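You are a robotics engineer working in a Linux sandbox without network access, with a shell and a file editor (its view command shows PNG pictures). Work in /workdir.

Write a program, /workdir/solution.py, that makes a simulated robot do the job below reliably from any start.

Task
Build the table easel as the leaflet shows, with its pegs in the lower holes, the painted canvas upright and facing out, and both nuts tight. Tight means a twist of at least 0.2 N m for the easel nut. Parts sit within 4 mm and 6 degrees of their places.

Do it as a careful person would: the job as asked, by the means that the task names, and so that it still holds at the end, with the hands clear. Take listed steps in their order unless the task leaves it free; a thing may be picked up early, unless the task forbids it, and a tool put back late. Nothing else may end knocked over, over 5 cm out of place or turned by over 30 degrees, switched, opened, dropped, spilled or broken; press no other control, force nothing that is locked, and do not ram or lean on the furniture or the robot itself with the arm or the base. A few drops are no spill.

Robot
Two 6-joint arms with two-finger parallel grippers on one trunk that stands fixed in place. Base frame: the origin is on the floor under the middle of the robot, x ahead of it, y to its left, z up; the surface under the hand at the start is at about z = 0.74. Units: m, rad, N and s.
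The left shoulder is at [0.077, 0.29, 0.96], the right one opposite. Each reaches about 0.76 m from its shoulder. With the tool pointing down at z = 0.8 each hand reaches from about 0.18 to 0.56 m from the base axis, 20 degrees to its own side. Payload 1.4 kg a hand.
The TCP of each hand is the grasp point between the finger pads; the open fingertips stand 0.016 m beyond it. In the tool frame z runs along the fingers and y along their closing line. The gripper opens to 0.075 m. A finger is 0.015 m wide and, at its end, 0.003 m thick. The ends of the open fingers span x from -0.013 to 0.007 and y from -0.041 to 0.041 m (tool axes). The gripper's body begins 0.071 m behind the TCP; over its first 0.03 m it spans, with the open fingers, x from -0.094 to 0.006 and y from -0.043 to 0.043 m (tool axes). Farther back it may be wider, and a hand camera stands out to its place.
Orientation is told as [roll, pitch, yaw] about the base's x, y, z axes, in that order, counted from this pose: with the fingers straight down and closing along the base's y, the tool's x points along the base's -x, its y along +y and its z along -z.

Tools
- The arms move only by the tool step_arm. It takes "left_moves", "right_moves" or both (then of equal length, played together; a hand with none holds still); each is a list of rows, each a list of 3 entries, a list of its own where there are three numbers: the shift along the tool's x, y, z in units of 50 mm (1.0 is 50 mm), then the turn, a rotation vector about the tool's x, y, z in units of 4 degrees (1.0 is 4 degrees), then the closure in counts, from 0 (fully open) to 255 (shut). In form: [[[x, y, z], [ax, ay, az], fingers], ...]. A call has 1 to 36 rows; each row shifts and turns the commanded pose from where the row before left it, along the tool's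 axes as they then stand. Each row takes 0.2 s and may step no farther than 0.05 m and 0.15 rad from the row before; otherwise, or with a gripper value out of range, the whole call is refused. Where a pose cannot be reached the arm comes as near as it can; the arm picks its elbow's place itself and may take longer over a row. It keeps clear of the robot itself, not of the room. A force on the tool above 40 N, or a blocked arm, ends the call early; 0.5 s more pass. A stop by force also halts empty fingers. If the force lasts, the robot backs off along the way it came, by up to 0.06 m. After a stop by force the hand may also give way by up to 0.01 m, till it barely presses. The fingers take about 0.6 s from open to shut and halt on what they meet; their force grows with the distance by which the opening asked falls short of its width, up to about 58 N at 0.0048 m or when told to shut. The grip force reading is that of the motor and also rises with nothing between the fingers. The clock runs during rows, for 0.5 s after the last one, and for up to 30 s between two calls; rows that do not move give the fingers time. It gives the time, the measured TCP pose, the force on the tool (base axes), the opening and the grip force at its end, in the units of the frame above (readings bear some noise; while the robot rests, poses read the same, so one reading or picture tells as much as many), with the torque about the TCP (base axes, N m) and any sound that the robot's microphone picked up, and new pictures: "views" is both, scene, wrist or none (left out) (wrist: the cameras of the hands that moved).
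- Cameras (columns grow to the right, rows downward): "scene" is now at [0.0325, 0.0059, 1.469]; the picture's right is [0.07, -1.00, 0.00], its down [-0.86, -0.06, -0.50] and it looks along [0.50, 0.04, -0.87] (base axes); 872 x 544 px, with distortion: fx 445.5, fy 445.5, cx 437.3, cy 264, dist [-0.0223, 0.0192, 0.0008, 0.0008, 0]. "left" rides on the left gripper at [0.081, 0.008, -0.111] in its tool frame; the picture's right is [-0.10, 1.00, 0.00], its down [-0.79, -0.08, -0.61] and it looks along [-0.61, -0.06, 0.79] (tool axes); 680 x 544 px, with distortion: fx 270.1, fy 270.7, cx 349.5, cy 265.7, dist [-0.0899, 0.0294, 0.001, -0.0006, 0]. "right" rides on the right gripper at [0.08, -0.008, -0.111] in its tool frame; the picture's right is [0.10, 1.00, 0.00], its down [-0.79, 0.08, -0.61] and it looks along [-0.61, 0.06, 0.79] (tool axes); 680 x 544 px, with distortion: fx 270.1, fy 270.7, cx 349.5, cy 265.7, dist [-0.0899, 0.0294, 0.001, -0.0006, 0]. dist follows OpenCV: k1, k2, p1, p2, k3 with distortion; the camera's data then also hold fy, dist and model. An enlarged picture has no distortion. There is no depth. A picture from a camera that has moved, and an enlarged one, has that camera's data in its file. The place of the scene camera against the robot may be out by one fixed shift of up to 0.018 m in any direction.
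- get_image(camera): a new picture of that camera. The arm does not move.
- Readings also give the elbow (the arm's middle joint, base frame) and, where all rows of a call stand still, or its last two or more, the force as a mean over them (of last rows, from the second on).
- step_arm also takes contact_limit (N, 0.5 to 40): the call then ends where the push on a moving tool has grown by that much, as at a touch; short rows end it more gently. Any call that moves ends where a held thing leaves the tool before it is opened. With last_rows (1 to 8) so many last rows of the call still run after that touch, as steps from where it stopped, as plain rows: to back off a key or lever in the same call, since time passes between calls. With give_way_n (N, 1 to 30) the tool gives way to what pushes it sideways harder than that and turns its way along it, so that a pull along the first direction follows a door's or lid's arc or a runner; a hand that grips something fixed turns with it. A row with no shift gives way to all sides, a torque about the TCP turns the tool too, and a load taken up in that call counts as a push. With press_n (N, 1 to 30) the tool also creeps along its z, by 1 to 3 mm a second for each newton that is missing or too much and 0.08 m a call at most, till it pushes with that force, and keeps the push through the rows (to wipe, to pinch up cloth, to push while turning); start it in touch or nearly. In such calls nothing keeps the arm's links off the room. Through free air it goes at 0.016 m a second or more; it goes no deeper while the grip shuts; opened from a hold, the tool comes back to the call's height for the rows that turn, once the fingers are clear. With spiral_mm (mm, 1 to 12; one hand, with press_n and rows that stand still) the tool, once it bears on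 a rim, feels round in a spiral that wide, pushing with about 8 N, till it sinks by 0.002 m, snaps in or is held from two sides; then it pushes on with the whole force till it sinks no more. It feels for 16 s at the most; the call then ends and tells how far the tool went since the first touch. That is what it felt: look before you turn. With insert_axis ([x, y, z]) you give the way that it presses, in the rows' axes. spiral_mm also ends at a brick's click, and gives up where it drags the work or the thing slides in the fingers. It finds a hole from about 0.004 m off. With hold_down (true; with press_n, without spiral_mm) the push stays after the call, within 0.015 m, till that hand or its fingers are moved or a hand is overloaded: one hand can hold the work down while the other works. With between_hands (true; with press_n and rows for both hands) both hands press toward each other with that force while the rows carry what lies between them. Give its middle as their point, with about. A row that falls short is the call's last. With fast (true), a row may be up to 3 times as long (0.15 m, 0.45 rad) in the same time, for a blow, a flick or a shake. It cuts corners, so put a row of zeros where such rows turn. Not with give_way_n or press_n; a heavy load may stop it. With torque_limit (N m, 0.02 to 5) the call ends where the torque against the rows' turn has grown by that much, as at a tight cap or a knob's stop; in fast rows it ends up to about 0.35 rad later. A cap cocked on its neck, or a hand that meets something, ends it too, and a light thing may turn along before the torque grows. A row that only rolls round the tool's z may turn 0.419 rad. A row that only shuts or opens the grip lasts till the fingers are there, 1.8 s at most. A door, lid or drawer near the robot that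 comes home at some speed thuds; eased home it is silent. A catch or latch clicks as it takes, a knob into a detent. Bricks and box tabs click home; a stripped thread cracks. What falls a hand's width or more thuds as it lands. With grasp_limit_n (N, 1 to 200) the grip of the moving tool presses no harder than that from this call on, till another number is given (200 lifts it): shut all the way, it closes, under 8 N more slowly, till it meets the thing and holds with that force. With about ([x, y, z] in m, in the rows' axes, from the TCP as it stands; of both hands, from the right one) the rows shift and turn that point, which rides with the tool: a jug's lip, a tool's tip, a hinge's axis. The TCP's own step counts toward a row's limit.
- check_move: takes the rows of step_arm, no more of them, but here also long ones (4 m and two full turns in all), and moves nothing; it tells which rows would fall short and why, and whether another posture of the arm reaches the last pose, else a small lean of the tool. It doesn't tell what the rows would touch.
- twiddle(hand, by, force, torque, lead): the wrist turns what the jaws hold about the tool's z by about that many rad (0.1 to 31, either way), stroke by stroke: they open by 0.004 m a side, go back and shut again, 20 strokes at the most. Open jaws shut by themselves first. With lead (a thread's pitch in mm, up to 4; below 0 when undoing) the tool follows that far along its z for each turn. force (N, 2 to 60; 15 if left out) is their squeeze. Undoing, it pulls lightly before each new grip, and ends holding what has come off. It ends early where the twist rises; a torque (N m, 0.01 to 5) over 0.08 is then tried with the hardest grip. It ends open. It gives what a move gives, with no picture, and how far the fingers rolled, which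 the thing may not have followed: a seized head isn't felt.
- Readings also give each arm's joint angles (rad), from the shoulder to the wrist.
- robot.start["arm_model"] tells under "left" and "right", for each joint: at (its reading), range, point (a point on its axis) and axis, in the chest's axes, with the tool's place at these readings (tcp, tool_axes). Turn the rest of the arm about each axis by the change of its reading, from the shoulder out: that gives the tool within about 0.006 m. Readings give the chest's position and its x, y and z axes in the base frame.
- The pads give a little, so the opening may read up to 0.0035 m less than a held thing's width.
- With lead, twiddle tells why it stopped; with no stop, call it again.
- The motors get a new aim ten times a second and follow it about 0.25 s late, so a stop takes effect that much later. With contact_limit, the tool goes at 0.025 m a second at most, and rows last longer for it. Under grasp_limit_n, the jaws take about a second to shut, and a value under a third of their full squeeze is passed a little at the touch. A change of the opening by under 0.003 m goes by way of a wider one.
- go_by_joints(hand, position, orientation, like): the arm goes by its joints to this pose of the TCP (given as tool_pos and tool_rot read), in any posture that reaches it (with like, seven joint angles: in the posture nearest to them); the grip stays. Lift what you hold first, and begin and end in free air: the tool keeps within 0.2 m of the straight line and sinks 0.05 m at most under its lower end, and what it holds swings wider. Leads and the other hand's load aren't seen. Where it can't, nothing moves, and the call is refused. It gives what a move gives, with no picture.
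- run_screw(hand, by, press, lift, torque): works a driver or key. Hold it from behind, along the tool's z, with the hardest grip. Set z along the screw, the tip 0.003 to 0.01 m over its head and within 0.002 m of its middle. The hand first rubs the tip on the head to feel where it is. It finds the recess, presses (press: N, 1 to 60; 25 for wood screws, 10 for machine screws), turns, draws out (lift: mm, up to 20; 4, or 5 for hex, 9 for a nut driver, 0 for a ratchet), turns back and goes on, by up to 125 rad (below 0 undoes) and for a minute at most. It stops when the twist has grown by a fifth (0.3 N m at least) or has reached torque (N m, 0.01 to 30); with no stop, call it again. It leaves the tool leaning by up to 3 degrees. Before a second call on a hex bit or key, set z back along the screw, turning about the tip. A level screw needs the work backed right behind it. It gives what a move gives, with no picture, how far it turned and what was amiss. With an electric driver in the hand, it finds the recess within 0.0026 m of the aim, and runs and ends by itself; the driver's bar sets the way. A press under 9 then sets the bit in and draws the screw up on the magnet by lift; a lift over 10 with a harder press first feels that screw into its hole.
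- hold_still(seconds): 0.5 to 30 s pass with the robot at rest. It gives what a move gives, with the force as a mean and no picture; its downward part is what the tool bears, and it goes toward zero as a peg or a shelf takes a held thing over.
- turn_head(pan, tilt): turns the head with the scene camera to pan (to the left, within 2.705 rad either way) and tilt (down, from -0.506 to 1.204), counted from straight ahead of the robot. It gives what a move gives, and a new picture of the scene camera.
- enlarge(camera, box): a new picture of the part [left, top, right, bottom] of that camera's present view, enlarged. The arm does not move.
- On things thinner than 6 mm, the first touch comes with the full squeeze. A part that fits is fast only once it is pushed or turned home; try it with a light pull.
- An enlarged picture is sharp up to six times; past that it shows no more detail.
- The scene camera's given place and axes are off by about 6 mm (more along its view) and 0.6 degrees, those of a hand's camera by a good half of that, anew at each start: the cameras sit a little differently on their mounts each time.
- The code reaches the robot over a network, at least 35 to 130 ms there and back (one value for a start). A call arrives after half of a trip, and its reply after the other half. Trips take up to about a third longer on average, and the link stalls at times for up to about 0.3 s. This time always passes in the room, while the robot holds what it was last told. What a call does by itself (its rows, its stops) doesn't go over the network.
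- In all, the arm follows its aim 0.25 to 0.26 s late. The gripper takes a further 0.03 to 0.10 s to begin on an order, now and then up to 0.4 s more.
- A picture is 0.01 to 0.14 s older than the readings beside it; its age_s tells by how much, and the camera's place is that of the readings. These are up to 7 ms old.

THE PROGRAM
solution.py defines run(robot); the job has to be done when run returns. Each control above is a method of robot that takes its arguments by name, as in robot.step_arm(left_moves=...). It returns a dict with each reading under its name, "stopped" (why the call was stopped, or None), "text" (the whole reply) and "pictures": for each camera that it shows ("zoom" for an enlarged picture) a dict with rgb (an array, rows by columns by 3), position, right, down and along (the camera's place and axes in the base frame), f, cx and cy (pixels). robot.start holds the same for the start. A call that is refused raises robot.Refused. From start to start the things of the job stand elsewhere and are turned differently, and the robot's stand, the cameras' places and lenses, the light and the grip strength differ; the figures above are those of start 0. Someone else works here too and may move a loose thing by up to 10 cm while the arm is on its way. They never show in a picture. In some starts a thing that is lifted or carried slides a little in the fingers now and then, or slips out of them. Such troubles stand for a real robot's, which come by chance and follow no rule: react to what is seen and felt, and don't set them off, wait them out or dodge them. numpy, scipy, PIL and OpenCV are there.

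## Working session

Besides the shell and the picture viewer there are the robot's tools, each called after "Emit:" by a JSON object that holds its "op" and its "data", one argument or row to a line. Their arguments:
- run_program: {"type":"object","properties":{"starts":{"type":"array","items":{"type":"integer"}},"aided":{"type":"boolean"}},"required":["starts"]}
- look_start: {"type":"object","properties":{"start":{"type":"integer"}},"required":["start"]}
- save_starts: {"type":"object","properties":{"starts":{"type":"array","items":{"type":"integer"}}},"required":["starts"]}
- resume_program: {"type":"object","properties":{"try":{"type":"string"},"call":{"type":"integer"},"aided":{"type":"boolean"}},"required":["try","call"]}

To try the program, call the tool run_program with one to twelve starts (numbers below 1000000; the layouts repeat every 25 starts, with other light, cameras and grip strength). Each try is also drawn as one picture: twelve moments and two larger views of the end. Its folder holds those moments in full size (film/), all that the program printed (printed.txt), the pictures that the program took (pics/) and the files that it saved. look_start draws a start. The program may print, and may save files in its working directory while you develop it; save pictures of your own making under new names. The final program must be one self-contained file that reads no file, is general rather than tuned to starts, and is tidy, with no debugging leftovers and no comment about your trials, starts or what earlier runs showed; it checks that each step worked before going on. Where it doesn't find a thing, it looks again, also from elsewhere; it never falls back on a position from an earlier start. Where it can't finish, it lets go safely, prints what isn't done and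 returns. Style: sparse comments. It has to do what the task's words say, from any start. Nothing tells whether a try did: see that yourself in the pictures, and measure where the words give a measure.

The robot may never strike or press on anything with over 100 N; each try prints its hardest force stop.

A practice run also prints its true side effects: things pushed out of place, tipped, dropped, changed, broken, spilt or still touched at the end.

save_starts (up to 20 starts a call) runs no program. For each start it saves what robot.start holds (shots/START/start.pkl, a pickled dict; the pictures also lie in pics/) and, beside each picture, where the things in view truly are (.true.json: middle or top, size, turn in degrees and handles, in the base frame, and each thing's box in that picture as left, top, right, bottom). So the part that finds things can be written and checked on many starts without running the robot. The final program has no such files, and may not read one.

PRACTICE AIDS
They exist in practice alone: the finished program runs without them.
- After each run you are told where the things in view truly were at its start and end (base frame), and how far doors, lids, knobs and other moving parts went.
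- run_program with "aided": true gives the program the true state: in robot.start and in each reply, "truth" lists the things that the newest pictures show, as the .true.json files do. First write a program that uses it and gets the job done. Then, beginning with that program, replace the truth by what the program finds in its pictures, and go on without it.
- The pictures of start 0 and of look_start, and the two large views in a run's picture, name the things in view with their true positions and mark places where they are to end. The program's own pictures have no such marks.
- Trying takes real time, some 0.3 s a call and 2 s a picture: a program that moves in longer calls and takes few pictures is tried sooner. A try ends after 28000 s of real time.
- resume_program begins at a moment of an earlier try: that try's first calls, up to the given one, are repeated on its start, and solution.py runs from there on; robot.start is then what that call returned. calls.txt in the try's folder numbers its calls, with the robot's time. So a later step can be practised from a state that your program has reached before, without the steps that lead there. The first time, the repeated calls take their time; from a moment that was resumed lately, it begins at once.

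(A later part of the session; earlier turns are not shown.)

View /workdir/runs/003_start1/pics/003_zoom.png

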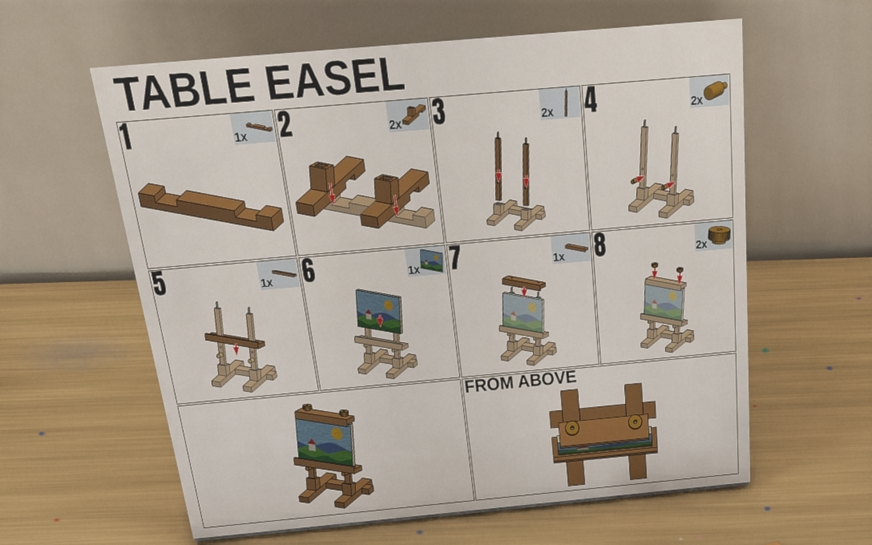

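View /workdir/runs/003_start1/pics/004_zoom.png

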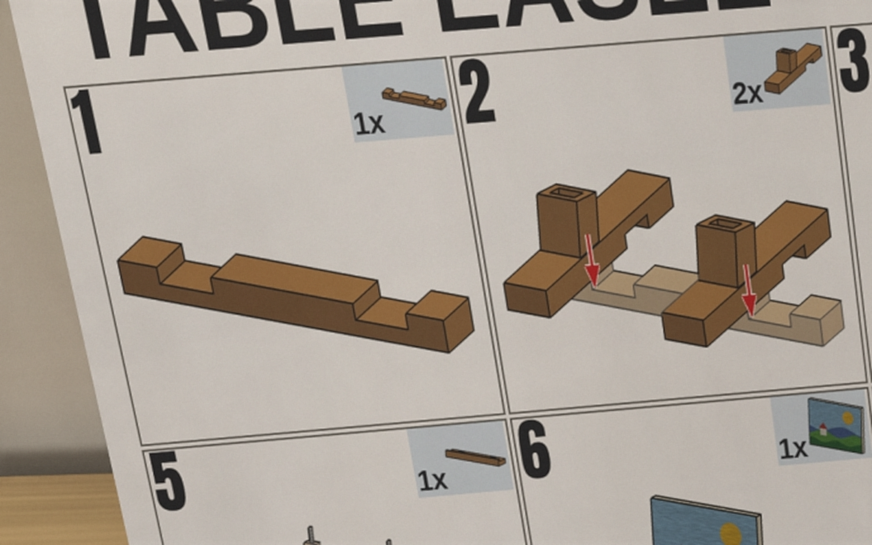

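View /workdir/runs/003_start1/pics/005_zoom.png

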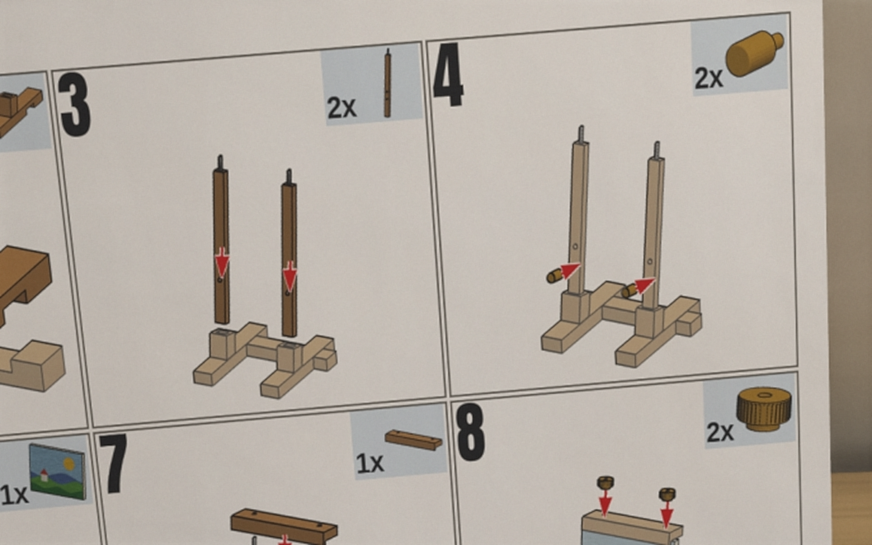

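View /workdir/runs/003_start1/pics/006_zoom.png

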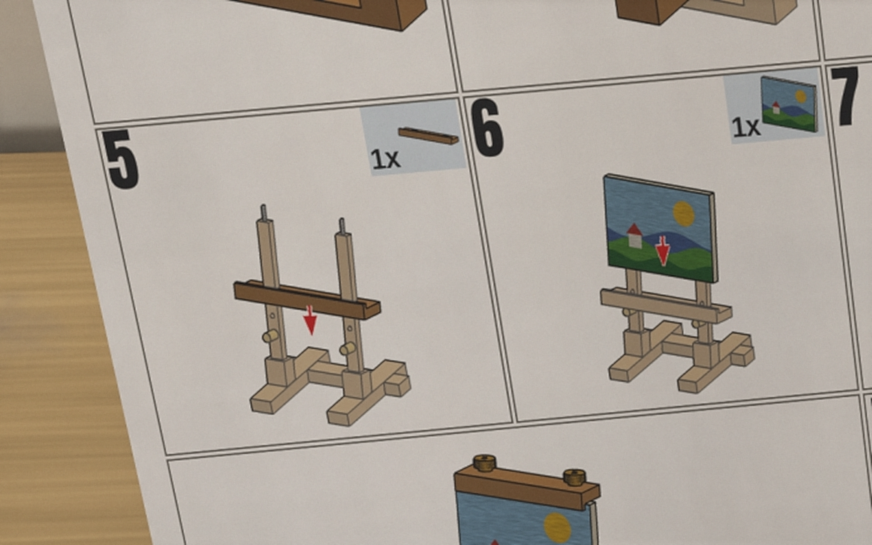

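View /workdir/runs/003_start1/pics/007_zoom.png

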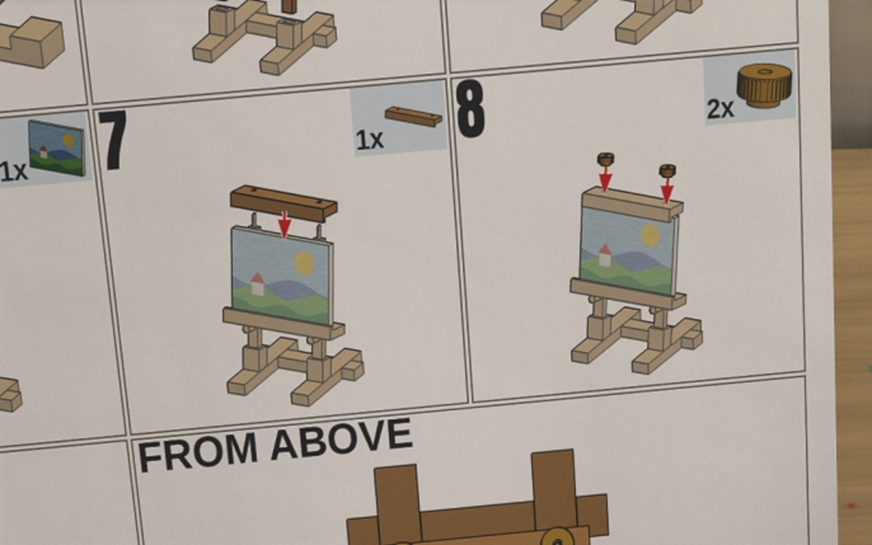

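View /workdir/runs/003_start1/pics/008_zoom.png

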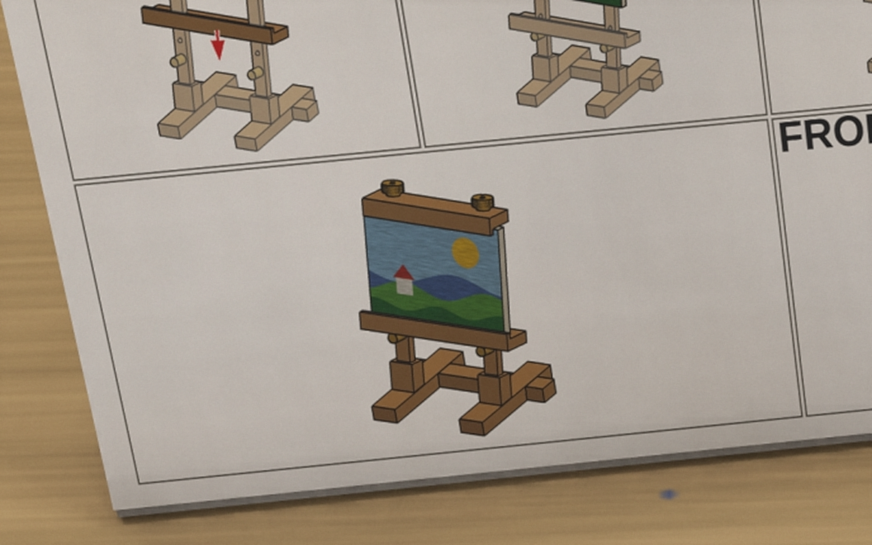

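View /workdir/runs/003_start1/pics/009_zoom.png

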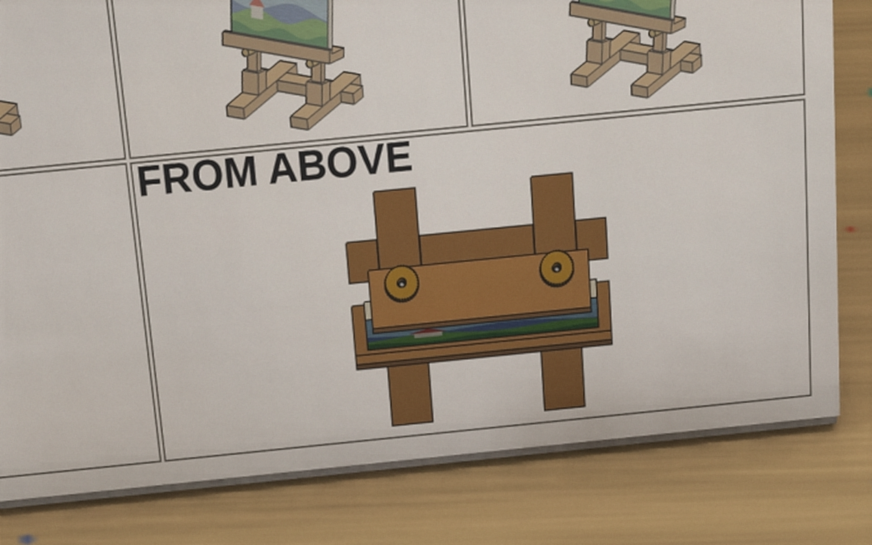

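View /workdir/runs/003_start1/pics/010_zoom.png

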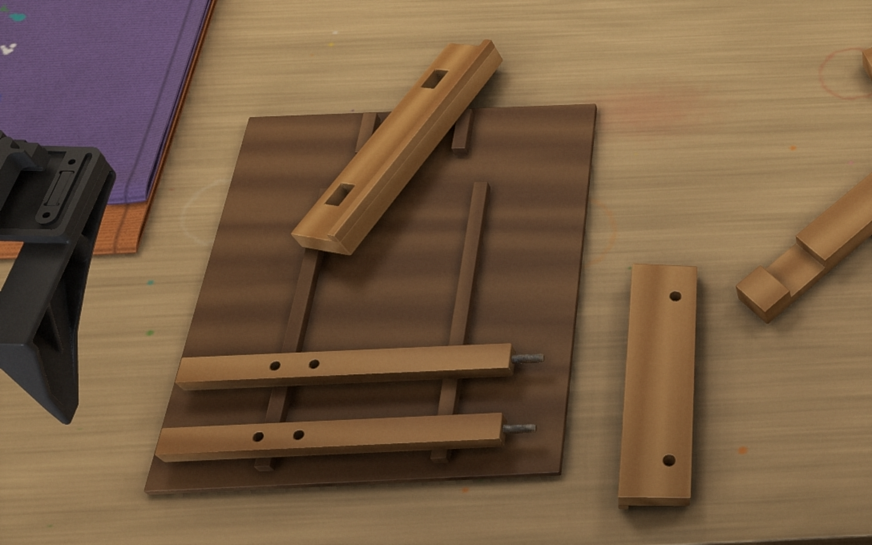

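View /workdir/runs/003_start1/pics/011_zoom.png

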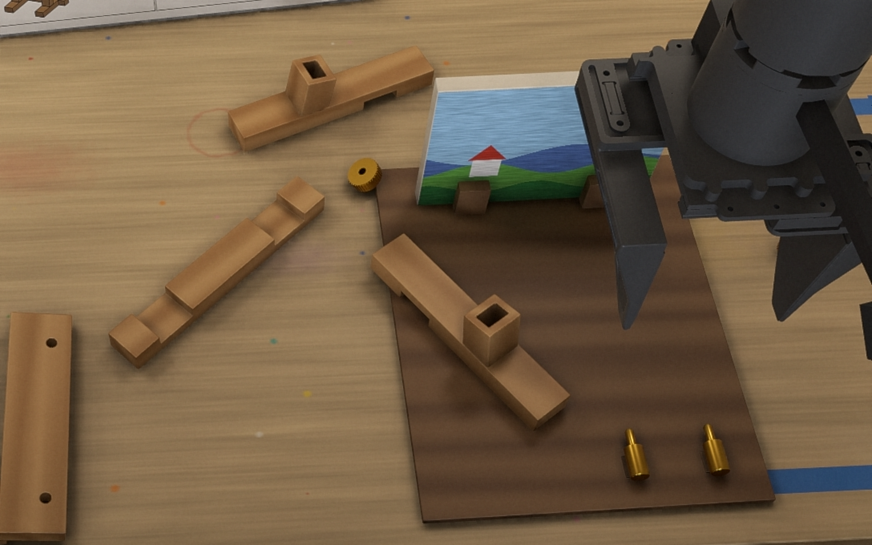

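View /workdir/runs/003_start1/pics/014_zoom.png

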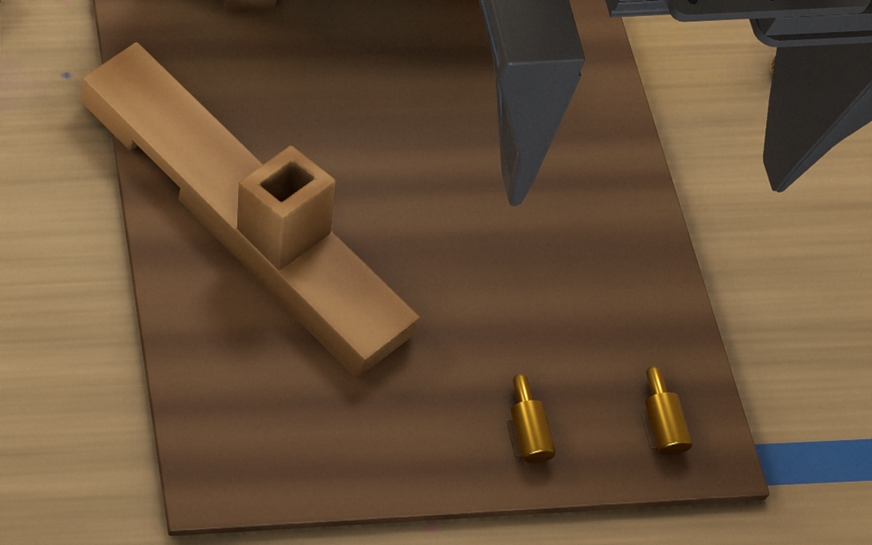

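View /workdir/runs/003_start1/film.png

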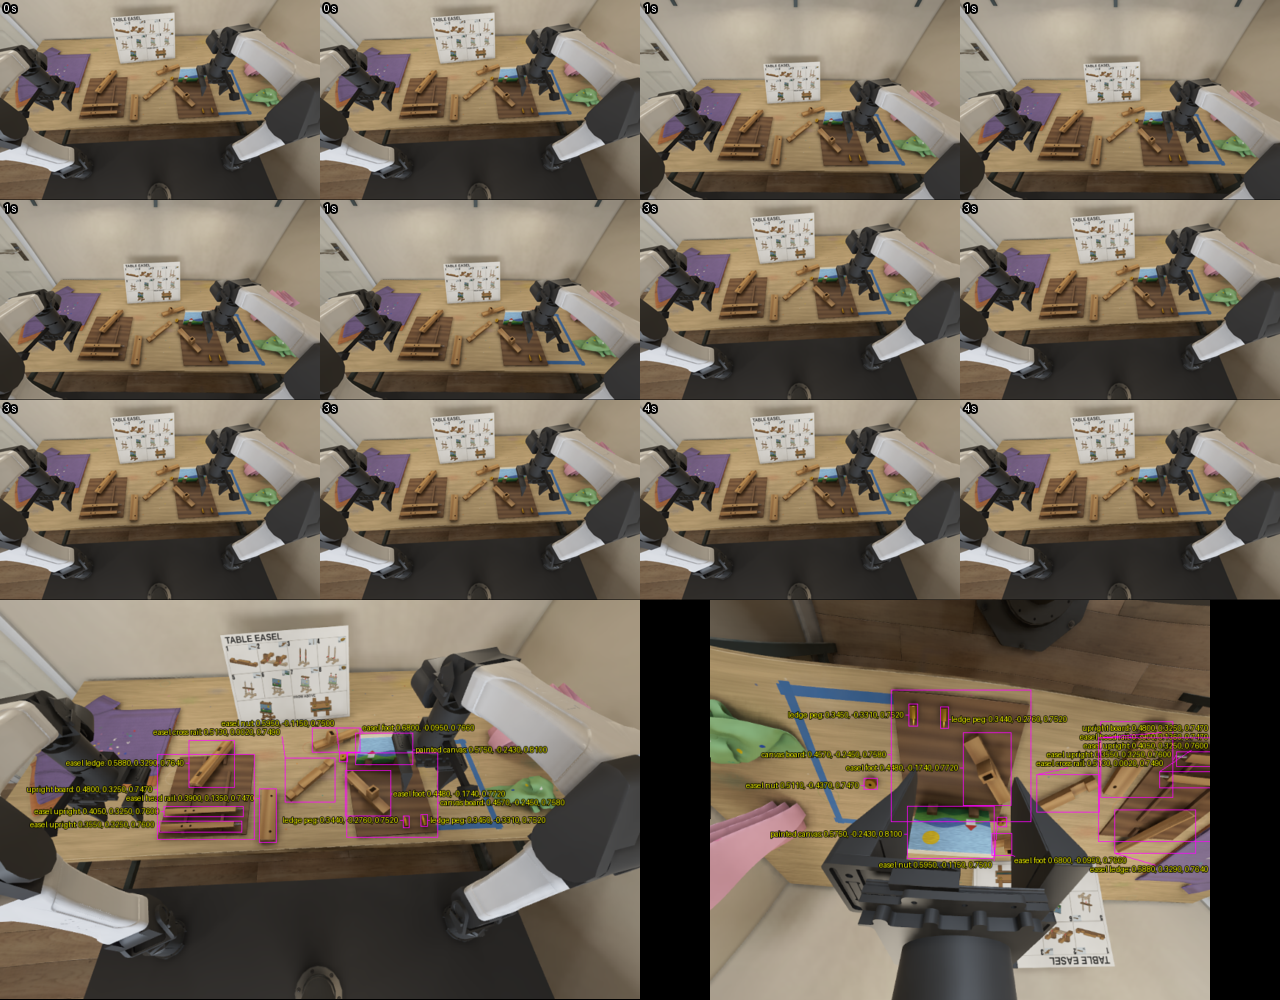

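```bash
cd /workdir; python3 -c "
import json,pickle
for s in range(12):
    t=json.load(open(f'shots/{s}/pics/000_scene.true.json'))['things']
    d=pickle.load(open(f'shots/{s}/start.pkl','rb'))
    print('start',s,'f',d['pictures']['scene']['f'],d['pictures']['left']['f'],d['pictures']['right']['f'])
    for x in sorted(t,key=lambda x:x['name']):
        print('  ',x['name'].replace('easel ','')[:12].ljust(12),*x['centre'],'|',*([int(1000*v) for v in x['size']]),'|',int(x['yaw']),x['tilt'],[k for k in x if k not in ('name','centre','size','yaw','tilt','foot_top_z','box')] or '')
"
```

```text
start 0 f 445.5 270.1 270.1
   canvas board 0.491 -0.211 0.758 | 240 300 36 | -91 0 
   cross rail   0.596 0.052 0.749 | 200 30 18 | 14 0 
   foot         0.489 -0.385 0.77 | 32 175 52 | -3 2 
   foot         0.415 -0.073 0.771 | 32 175 52 | 37 4 
   head rail    0.507 0.275 0.757 | 170 44 21 | 32 1 
   ledge        0.661 0.233 0.75 | 200 46 21 | 89 0 
   nut          0.579 -0.338 0.75 | 26 26 14 | -72 41 
   nut          0.304 -0.184 0.747 | 26 26 14 | 134 0 
   upright      0.349 0.362 0.76 | 18 12 233 | 1 90 
   upright      0.399 0.363 0.76 | 18 12 233 | 1 90 
   ledge peg    0.377 -0.238 0.752 | 13 13 36 | -91 90 
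   ledge peg    0.376 -0.293 0.752 | 13 13 36 | -91 90 
   painted canv 0.609 -0.213 0.81 | 180 14 129 | -91 0 
   upright boar 0.474 0.364 0.747 | 260 300 15 | -89 0 
start 1 f 364.3 270.1 270.1
   canvas board 0.457 -0.245 0.758 | 240 300 36 | -89 0 
   cross rail   0.513 0.002 0.749 | 200 30 18 | 133 0 
   foot         0.448 -0.174 0.772 | 32 175 52 | -55 0 
   foot         0.68 -0.095 0.766 | 32 175 52 | -158 0 
   head rail    0.39 0.135 0.747 | 170 44 21 | -179 11 
   ledge        0.588 0.329 0.764 | 200 46 21 | -23 15 
   nut          0.511 -0.437 0.747 | 26 26 14 | -73 0 
   nut          0.595 -0.115 0.75 | 26 26 14 | -139 29 
   upright      0.355 0.325 0.76 | 18 12 233 | 0 90 
   upright      0.405 0.325 0.76 | 18 12 233 | 0 90 
   ledge peg    0.344 -0.276 0.752 | 13 13 36 | -89 90 
   ledge peg    0.345 -0.331 0.752 | 13 13 36 | -89 90 
   painted canv 0.575 -0.243 0.81 | 180 14 129 | -89 0 
   upright boar 0.48 0.325 0.747 | 260 300 15 | -90 0 
start 2 f 344.1 270.1 270.1
   canvas board 0.472 -0.259 0.758 | 240 300 36 | -87 0 
   cross rail   0.441 0.044 0.749 | 200 30 18 | 9 0 
   foot         0.535 -0.077 0.766 | 32 175 52 | 68 0 
   foot         0.539 -0.387 0.771 | 32 175 52 | -176 4 
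   head rail    0.633 0.219 0.754 | 170 44 21 | 166 10 
   ledge        0.543 0.408 0.756 | 200 46 21 | 167 0 
   nut          0.406 -0.063 0.747 | 26 26 14 | -17 0 
   nut          0.683 -0.228 0.747 | 26 26 14 | 168 0 
   upright      0.358 0.288 0.76 | 18 12 233 | 4 90 
   upright      0.408 0.291 0.76 | 18 12 233 | 4 90 
   ledge peg    0.36 -0.295 0.752 | 13 13 36 | -87 90 
   ledge peg    0.363 -0.35 0.752 | 13 13 36 | -87 90 
   painted canv 0.589 -0.253 0.81 | 180 14 129 | -87 0 
   upright boar 0.483 0.297 0.747 | 260 300 15 | -86 0 
start 3 f 364.0 270.1 270.1
   canvas board 0.48 -0.195 0.758 | 240 300 36 | -90 0 
   cross rail   0.617 0.041 0.749 | 200 30 18 | -91 0 
   foot         0.489 -0.139 0.772 | 32 175 52 | -78 0 
   foot         0.426 0.093 0.766 | 32 175 52 | -154 0 
   head rail    0.562 0.298 0.757 | 170 44 21 | 85 1 
   ledge        0.494 0.373 0.764 | 200 46 21 | -89 0 
   nut          0.718 0.041 0.747 | 26 26 14 | 34 0 
   nut          0.503 -0.252 0.753 | 26 26 14 | -103 0 
   upright      0.366 0.372 0.76 | 18 12 233 | 1 90 
   upright      0.416 0.373 0.76 | 18 12 233 | 1 90 Traceback (most recent call last):
  File "<string>", line 8, in <module>
    print('  ',x['name'].replace('easel ','')[:12].ljust(12),*x['centre'],'|',*([int(1000*v) for v in x['size']]),'|',int(x['yaw']),x['tilt'],[k for k in x if k not in ('name','centre','size','yaw','tilt','foot_top_z','box')] or '')
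                                                                                                      ~^^^^^^^^
KeyError: 'size'
```

```bash
cd /workdir; python3 -c "
from PIL import Image
import pickle
W=Image.new('RGB',(3*640,4*320))
for s in range(12):
    d=pickle.load(open(f'shots/{s}/start.pkl','rb'))
    im=Image.fromarray(d['pictures']['scene']['rgb']).crop((56,0,816,380)).resize((640,320),Image.LANCZOS)
    W.paste(im,((s%3)*640,(s//3)*320))
W.save('pics/all.png')
"; python3 -c "
import numpy,scipy,cv2,PIL;print(numpy.__version__,scipy.__version__,cv2.__version__,PIL.__version__)"; which gcc g++ cc; python3 -c "import matplotlib; print(matplotlib.__version__)"; python3 -c "import mujoco"
```

```text
2.3.5 1.16.1 4.12.0 12.3.0which: no gcc in (/usr/local/sbin:/usr/local/bin:/usr/sbin:/usr/bin:/sbin:/bin)
which: no g++ in (/usr/local/sbin:/usr/local/bin:/usr/sbin:/usr/bin:/sbin:/bin)
which: no cc in (/usr/local/sbin:/usr/local/bin:/usr/sbin:/usr/bin:/sbin:/bin)
Traceback (most recent call last):
  File "<string>", line 1, in <module>
    import matplotlib; print(matplotlib.__version__)
    ^^^^^^^^^^^^^^^^^
ModuleNotFoundError: No module named 'matplotlib'
```

```bash
cd /workdir; python3 -c "
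import json,pickle
for s in range(3,12):
    t=json.load(open(f'shots/{s}/pics/000_scene.true.json'))['things']
    d=pickle.load(open(f'shots/{s}/start.pkl','rb'))
    print('start',s,'f',d['pictures']['scene']['f'])
    o=[]
    for x in sorted(t,key=lambda x:x['name']):
        if 'size' not in x: o.append(str(x)); continue
        if 'peg' in x['name'] or x['name'] in ('easel upright','painted canvas'): continue
        o.append(' '.join(map(str,[x['name'].replace('easel ','')[:9],*[int(1000*v) for v in x['centre']],'y',int(x['yaw']),'t',x['tilt']])))
    print('; '.join(o))
import collections
c=collections.Counter()
for s in range(12):
    for x in json.load(open(f'shots/{s}/pics/000_scene.true.json'))['things']:
        c[(x['name'],tuple(x.get('size',())))]+=1
print(c)
"
```

```text
start 3 f 364.0
canvas bo 480 -195 758 y -90 t 0; cross rai 617 41 749 y -91 t 0; foot 489 -139 772 y -78 t 0; foot 426 93 766 y -154 t 0; head rail 562 298 757 y 85 t 1; ledge 494 373 764 y -89 t 0; nut 718 41 747 y 34 t 0; nut 503 -252 753 y -103 t 0; {'name': 'green rag', 'centre': [0.423, -0.643, 0.758], 'corners': [[0.403, -0.53, 0.75], [0.356, -0.704, 0.743], [0.459, -0.73, 0.741], [0.453, -0.515, 0.741]], 'top_z': 0.797, 'own_corners': [[0.356, -0.704, 0.743], [0.392, -0.632, 0.741], [0.453, -0.515, 0.741], [0.414, -0.69, 0.744]], 'lies_open': 0.27, 'box': [675, 271, 789, 327]}; upright b 491 373 747 y -89 t 0
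start 4 f 461.4
canvas bo 428 -251 758 y -95 t 0; cross rai 543 31 749 y 57 t 0; foot 388 -153 772 y -95 t 0; foot 383 -218 772 y -95 t 0; head rail 582 353 751 y -61 t 16; ledge 445 380 764 y 95 t 0; nut 489 -314 753 y -49 t 0; nut 429 -39 747 y -89 t 0; upright b 401 331 747 y -91 t 0
start 5 f 347.4
canvas bo 430 -245 758 y -90 t 0; cross rai 496 30 749 y 90 t 0; foot 317 4 766 y 164 t 0; foot 375 -195 772 y 70 t 0; head rail 576 123 751 y 87 t 11; ledge 576 379 760 y -170 t 5; nut 435 47 747 y 119 t 0; nut 274 -394 747 y -92 t 0; upright b 453 303 747 y -92 t 0
start 6 f 421.5
cross rai 459 -67 749 y -85 t 0; foot 661 -69 766 y -29 t 0; foot 556 -567 766 y 90 t 0; head rail 709 147 755 y 105 t 12; ledge 533 -23 750 y 91 t 0; nut 529 -169 747 y 128 t 0; nut 529 -250 753 y 140 t 0; {'name': 'green rag', 'centre': [0.473, -0.793, 0.758], 'corners': [[0.453, -0.68, 0.75], [0.406, -0.855, 0.743], [0.509, -0.88, 0.741], [0.502, -0.665, 0.741]], 'top_z': 0.797, 'own_corners': [[0.406, -0.855, 0.743], [0.442, -0.783, 0.741], [0.502, -0.665, 0.741], [0.463, -0.84, 0.744]], 'lies_open': 0.27, 'box': [685, 182, 775, 236]}; upright b 542 208 747 y -93 t 0
start 7 f 359.4
canvas bo 496 -288 758 y -91 t 0; cross rai 412 59 749 y -31 t 0; foot 409 -75 766 y 78 t 0; foot 617 5 766 y -110 t 0; head rail 676 167 747 y -93 t 11; ledge 500 303 764 y 88 t 0; nut 580 -362 753 y 90 t 0; nut 506 -328 753 y 104 t 0; upright b 480 275 747 y -90 t 0
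start 8 f 379.2
canvas bo 480 -295 758 y -90 t 0; cross rai 630 23 749 y 127 t 0; foot 456 -137 770 y -41 t 3; foot 496 -302 772 y 122 t 0; head rail 598 376 755 y 32 t 10; ledge 416 13 750 y -21 t 0; nut 311 -297 747 y -59 t 0; nut 540 -501 747 y -74 t 0; upright b 480 279 747 y -87 t 0
start 9 f 402.9
canvas bo 530 -345 758 y -90 t 0; cross rai 397 -100 749 y -99 t 0; foot 702 -325 766 y -180 t 0; foot 562 -214 770 y -89 t 18; head rail 649 125 755 y -16 t 10; ledge 509 164 764 y 78 t 0; nut 469 -152 747 y -176 t 0; nut 609 -413 753 y 121 t 0; upright b 509 221 747 y -94 t 0
start 10 f 448.3
cross rai 771 -126 749 y -93 t 0; foot 468 -56 769 y -142 t 2; foot 532 -215 772 y -90 t 0; head rail 700 347 758 y 48 t 8; ledge 564 213 762 y 106 t 6; nut 536 64 747 y 145 t 0; nut 490 -440 747 y -161 t 0; {'name': 'green rag', 'centre': [0.523, -0.693, 0.758], 'corners': [[0.503, -0.58, 0.75], [0.456, -0.755, 0.743], [0.559, -0.78, 0.741], [0.552, -0.565, 0.741]], 'top_z': 0.797, 'own_corners': [[0.456, -0.755, 0.743], [0.492, -0.683, 0.741], [0.552, -0.565, 0.741], [0.513, -0.74, 0.744]], 'lies_open': 0.27, 'box': [698, 255, 805, 312]}; upright b 568 299 747 y -88 t 0
start 11 f 398.4
cross rai 551 124 749 y 165 t 0; foot 507 -13 769 y 56 t 13; foot 543 -369 766 y -87 t 0; head rail 735 326 756 y -178 t 13; ledge 576 355 764 y -85 t 0; nut 632 37 747 y -71 t 0; {'name': 'green rag', 'centre': [0.523, -0.643, 0.758], 'corners': [[0.503, -0.53, 0.75], [0.456, -0.705, 0.743], [0.559, -0.73, 0.741], [0.552, -0.515, 0.741]], 'top_z': 0.797, 'own_corners': [[0.456, -0.705, 0.743], [0.492, -0.633, 0.741], [0.552, -0.515, 0.741], [0.513, -0.69, 0.744]], 'lies_open': 0.27, 'box': [633, 171, 732, 220]}; upright b 573 355 747 y -85 t 0
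Counter({('easel foot', (0.032, 0.175, 0.052)): 24, ('easel upright', (0.018, 0.012, 0.233)): 24, ('ledge peg', (0.013, 0.013, 0.036)): 24, ('easel nut', (0.026, 0.026, 0.014)): 23, ('easel cross rail', (0.2, 0.03, 0.018)): 12, ('easel ledge', (0.2, 0.046, 0.021)): 12, ('painted canvas', (0.18, 0.014, 0.129)): 12, ('easel head rail', (0.17, 0.044, 0.021)): 12, ('upright board', (0.26, 0.3, 0.015)): 12, ('canvas board', (0.24, 0.3, 0.036)): 9, ('green rag', ()): 4})
```

View /workdir/pics/all.png

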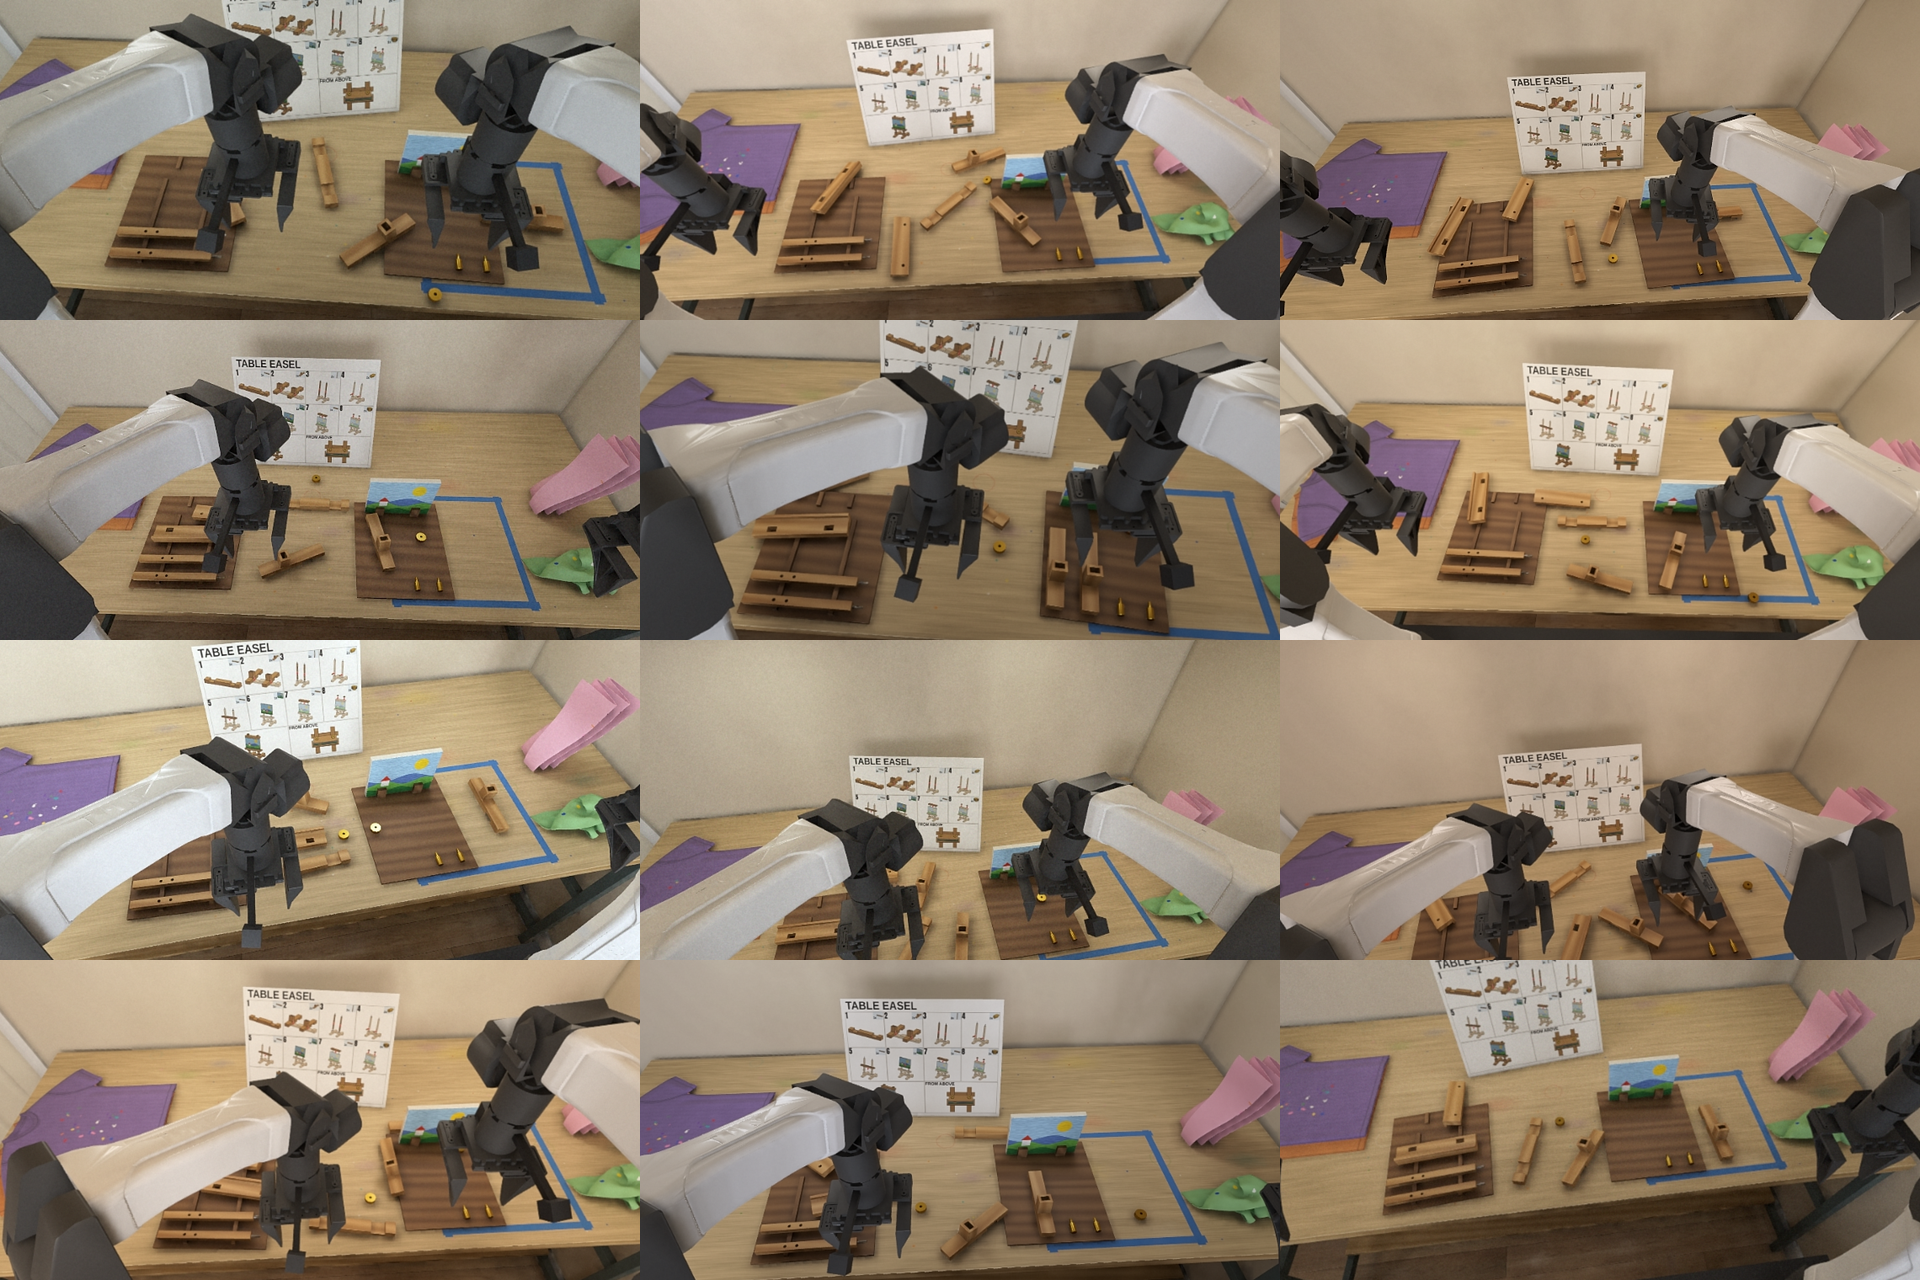

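```bash
cd /workdir; mkdir -p dev; cat > dev/kin.py <<'E'
import numpy as np
from scipy.spatial.transform import Rotation as Rot
DOWN=np.diag([-1.,1.,-1.])
def rv(v): return Rot.from_rotvec(v).as_matrix()
def logr(R): return Rot.from_matrix(R).as_rotvec()
def pose(R,p):
    T=np.eye(4);T[:3,:3]=R;T[:3,3]=p;return T
def inv(T): return pose(T[:3,:3].T,-T[:3,:3].T@T[:3,3])
def read_pose(r,h): return pose(Rot.from_euler('xyz',r[h+'_tool_rot']).as_matrix()@DOWN,r[h+'_tool_pos'])
J=[0,1,3,4,5,6]
class Arm:
    def __init__(s,start,h):
        m=start['arm_model'][h]; c=np.array(start['chest position'])
        s.at=np.array(m['at'])[J]; s.rng=np.array(m['range'])[J]
        s.pt=np.array(m['point'])[J]+c; s.ax=np.array(m['axis'])[J]; s.ax/=np.linalg.norm(s.ax,axis=1)[:,None]
        u,_,v=np.linalg.svd(np.array(m['tool_axes']))
        s.T0=pose((u@v).T,np.array(m['tcp'])+c)
    def fk(s,q,full=False):
        T=np.eye(4);P=[];A=[]
        for i in range(6):
            P.append(T[:3,:3]@s.pt[i]+T[:3,3]);A.append(T[:3,:3]@s.ax[i])
            R=rv(s.ax[i]*(q[i]-s.at[i]));T=T@pose(R,s.pt[i]-R@s.pt[i])
        T=T@s.T0
        return (T,np.array(P),np.array(A)) if full else T
E
python3 -c "
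import sys;sys.path.insert(0,'dev')
from kin import *
import pickle
np.set_printoptions(precision=4,suppress=True,linewidth=150)
D=[pickle.load(open(f'shots/{s}/start.pkl','rb')) for s in range(12)]
for h in ('left','right'):
  for d in D[:3]:
    a=Arm(d,h)
    T,P,A=a.fk([0,0,np.pi/2,np.pi/2,np.pi/2,0],True)
    print(h,T[:3].ravel());print(P.ravel());print(A.ravel())
    print('  err',[ (round(np.linalg.norm((inv(a.fk(Arm(e,h).at))@Arm(e,h).T0)[:3,3])*1e3,1)) for e in D])
    p=d['pictures'][h];C=pose(np.array([p['right'],p['down'],p['along']]).T,p['position']);print('  cam',(inv(read_pose(d,h))@C)[:3].ravel())
"
cat > solution.py <<'E'
import numpy as np, os, sys, time
from scipy.spatial.transform import Rotation as Rot
np.set_printoptions(precision=4,suppress=True,linewidth=150)
def run(robot):
    print(os.getcwd(), os.listdir('.'), os.path.exists('/workdir/dev/kin.py'), os.cpu_count())
    def show(tag,r,h='left'):
        print(tag,r['time_s'],r[h+'_tool_pos'],r[h+'_tool_rot'],r[h+'_wrist_force'],r[h+'_joint angles'],r['stopped'])
    show('start',robot.start)
    def mv(v,n=1,w=(0,0,0),**k):
        t=time.time()
        r=robot.step_arm(left_moves=[[[x/50/n for x in v],[x/4/n for x in w],0]]*n,**k)
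        show(str(v)+str(w)+' %.2fs'%(time.time()-t),r);return r
    r=mv((0,0,0));print(r['text']);print(r.keys())
    mv((-50,0,0),3);mv((0,0,0));mv((0,-100,0),5);mv((0,0,0),3)
    mv((0,0,80),5);mv((0,0,0))
    for d in [(1,0,0)]*6+[(-1,0,0)]*10+[(0,1,0)]*6+[(0,-1,0)]*10+[(0,0,1)]*5+[(0,0,-1)]*10: mv(d)
    for d in [(1,0,0)]*4+[(-1,0,0)]*6+[(0,1,0)]*4+[(0,-1,0)]*6+[(0,0,1)]*4+[(0,0,-1)]*6: mv((0,0,0),1,d)
    r=robot.hold_still(seconds=3);show('hold',r)
    r=robot.check_move(left_moves=[[[-8,0,0],[0,0,0],0]]);print(r['text'])
E
```

```text
left [-1.     -0.     -0.      0.2811 -0.      1.     -0.      0.3     0.     -0.     -1.      1.0438]
[0.0601 0.3    0.9192 0.0801 0.3    0.9601 0.0801 0.3    1.2241 0.3251 0.2999 1.2841 0.3645 0.3    1.2101 0.3251 0.3    1.1748]
[ 0.  0. -1.  0.  1.  0.  0.  1.  0.  0.  1.  0.  1. -0.  0.  0.  0.  1.]
  err [np.float64(0.0), np.float64(0.2), np.float64(0.3), np.float64(0.2), np.float64(0.3), np.float64(0.2), np.float64(0.2), np.float64(0.2), np.float64(0.1), np.float64(0.4), np.float64(0.3), np.float64(0.2)]
  cam [-0.0983 -0.7872 -0.6089  0.0809  0.9952 -0.0771 -0.061   0.0087  0.0012 -0.6118  0.7909 -0.1102]
left [-1.      0.0001 -0.      0.281   0.0001  1.      0.0001  0.2999  0.      0.0001 -1.      1.0437]
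[0.06   0.2999 0.9191 0.08   0.2999 0.96   0.08   0.2999 1.224  0.325  0.2998 1.284  0.3645 0.2998 1.21   0.3249 0.2999 1.1747]
[ 0.      0.     -1.      0.      1.      0.      0.      1.      0.      0.      1.      0.      1.     -0.     -0.      0.0001 -0.0001  1.    ]
  err [np.float64(0.2), np.float64(0.0), np.float64(0.3), np.float64(0.1), np.float64(0.2), np.float64(0.2), np.float64(0.1), np.float64(0.2), np.float64(0.1), np.float64(0.3), np.float64(0.2), np.float64(0.3)]
  cam [-0.0976 -0.7863 -0.6101  0.081   0.9953 -0.0775 -0.0593  0.0072 -0.0006 -0.6129  0.7902 -0.1104]
left [-1.     -0.0002  0.      0.2808 -0.0002  1.      0.0001  0.3001 -0.      0.0001 -1.      1.0437]
[0.0599 0.3001 0.9191 0.0799 0.3001 0.96   0.0799 0.3001 1.224  0.3249 0.3    1.284  0.3644 0.3001 1.21   0.3249 0.3001 1.1748]
[ 0.      0.     -1.     -0.0001  1.      0.     -0.0001  1.      0.     -0.0001  1.      0.      1.      0.0001 -0.     -0.0001 -0.0001  1.    ]
  err [np.float64(0.3), np.float64(0.3), np.float64(0.0), np.float64(0.4), np.float64(0.2), np.float64(0.3), np.float64(0.2), np.float64(0.3), np.float64(0.2), np.float64(0.4), np.float64(0.3), np.float64(0.2)]
  cam [-0.0983 -0.7872 -0.6088  0.0799  0.9951 -0.0785 -0.0593  0.0072 -0.0011 -0.6117  0.7911 -0.1106]
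right [-1.      0.0001 -0.0002  0.2811  0.0001  1.     -0.0001 -0.3     0.0002 -0.0001 -1.      1.0438]
[ 0.0601 -0.3     0.9192  0.08   -0.3     0.9601  0.0801 -0.3     1.2241  0.3252 -0.3     1.2841  0.3646 -0.3001  1.2101  0.3252 -0.3     1.1748]
[ 0.      0.      1.      0.0001  1.      0.      0.0001  1.     -0.      0.0001  1.      0.     -1.      0.0001  0.0002 -0.0002 -0.0001 -1.    ]
  err [np.float64(0.0), np.float64(0.1), np.float64(0.2), np.float64(0.1), np.float64(0.3), np.float64(0.2), np.float64(0.1), np.float64(0.2), np.float64(0.1), np.float64(0.3), np.float64(0.2), np.float64(0.2)]
  cam [ 0.0973 -0.7873 -0.6087  0.0808  0.9952  0.0771  0.0593 -0.0081  0.0004 -0.6116  0.7911 -0.1104]
right [-1.     -0.0001  0.0001  0.281  -0.0001  1.     -0.     -0.3001 -0.0001 -0.     -1.      1.0437]
[ 0.06   -0.3001  0.9191  0.08   -0.3001  0.96    0.08   -0.3001  1.224   0.325  -0.3     1.284   0.3646 -0.3001  1.21    0.3251 -0.3001  1.1747]
[ 0.      0.      1.      0.      1.      0.      0.      1.     -0.      0.      1.     -0.     -1.      0.     -0.      0.0001 -0.     -1.    ]
  err [np.float64(0.1), np.float64(0.0), np.float64(0.2), np.float64(0.1), np.float64(0.3), np.float64(0.2), np.float64(0.2), np.float64(0.2), np.float64(0.1), np.float64(0.3), np.float64(0.2), np.float64(0.3)]
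  cam [ 0.0963 -0.7865 -0.6102  0.0801  0.9953  0.0766  0.0585 -0.0077  0.0007 -0.6129  0.7902 -0.1106]
right [-1.     -0.      0.0001  0.2809 -0.      1.     -0.     -0.2999 -0.0001 -0.     -1.      1.0437]
[ 0.0599 -0.2999  0.9191  0.0799 -0.2999  0.96    0.0798 -0.2999  1.224   0.3249 -0.2999  1.284   0.3644 -0.2998  1.2101  0.3249 -0.2998  1.1747]
[ 0.      0.      1.     -0.0001  1.      0.     -0.0001  1.     -0.     -0.0001  1.     -0.     -1.     -0.0001 -0.0002  0.0002 -0.     -1.    ]
  err [np.float64(0.2), np.float64(0.2), np.float64(0.0), np.float64(0.2), np.float64(0.2), np.float64(0.2), np.float64(0.1), np.float64(0.2), np.float64(0.2), np.float64(0.3), np.float64(0.2), np.float64(0.1)]
  cam [ 0.097  -0.7874 -0.6088  0.0801  0.9953  0.0763  0.0601 -0.0077 -0.0009 -0.6118  0.791  -0.1108]
```

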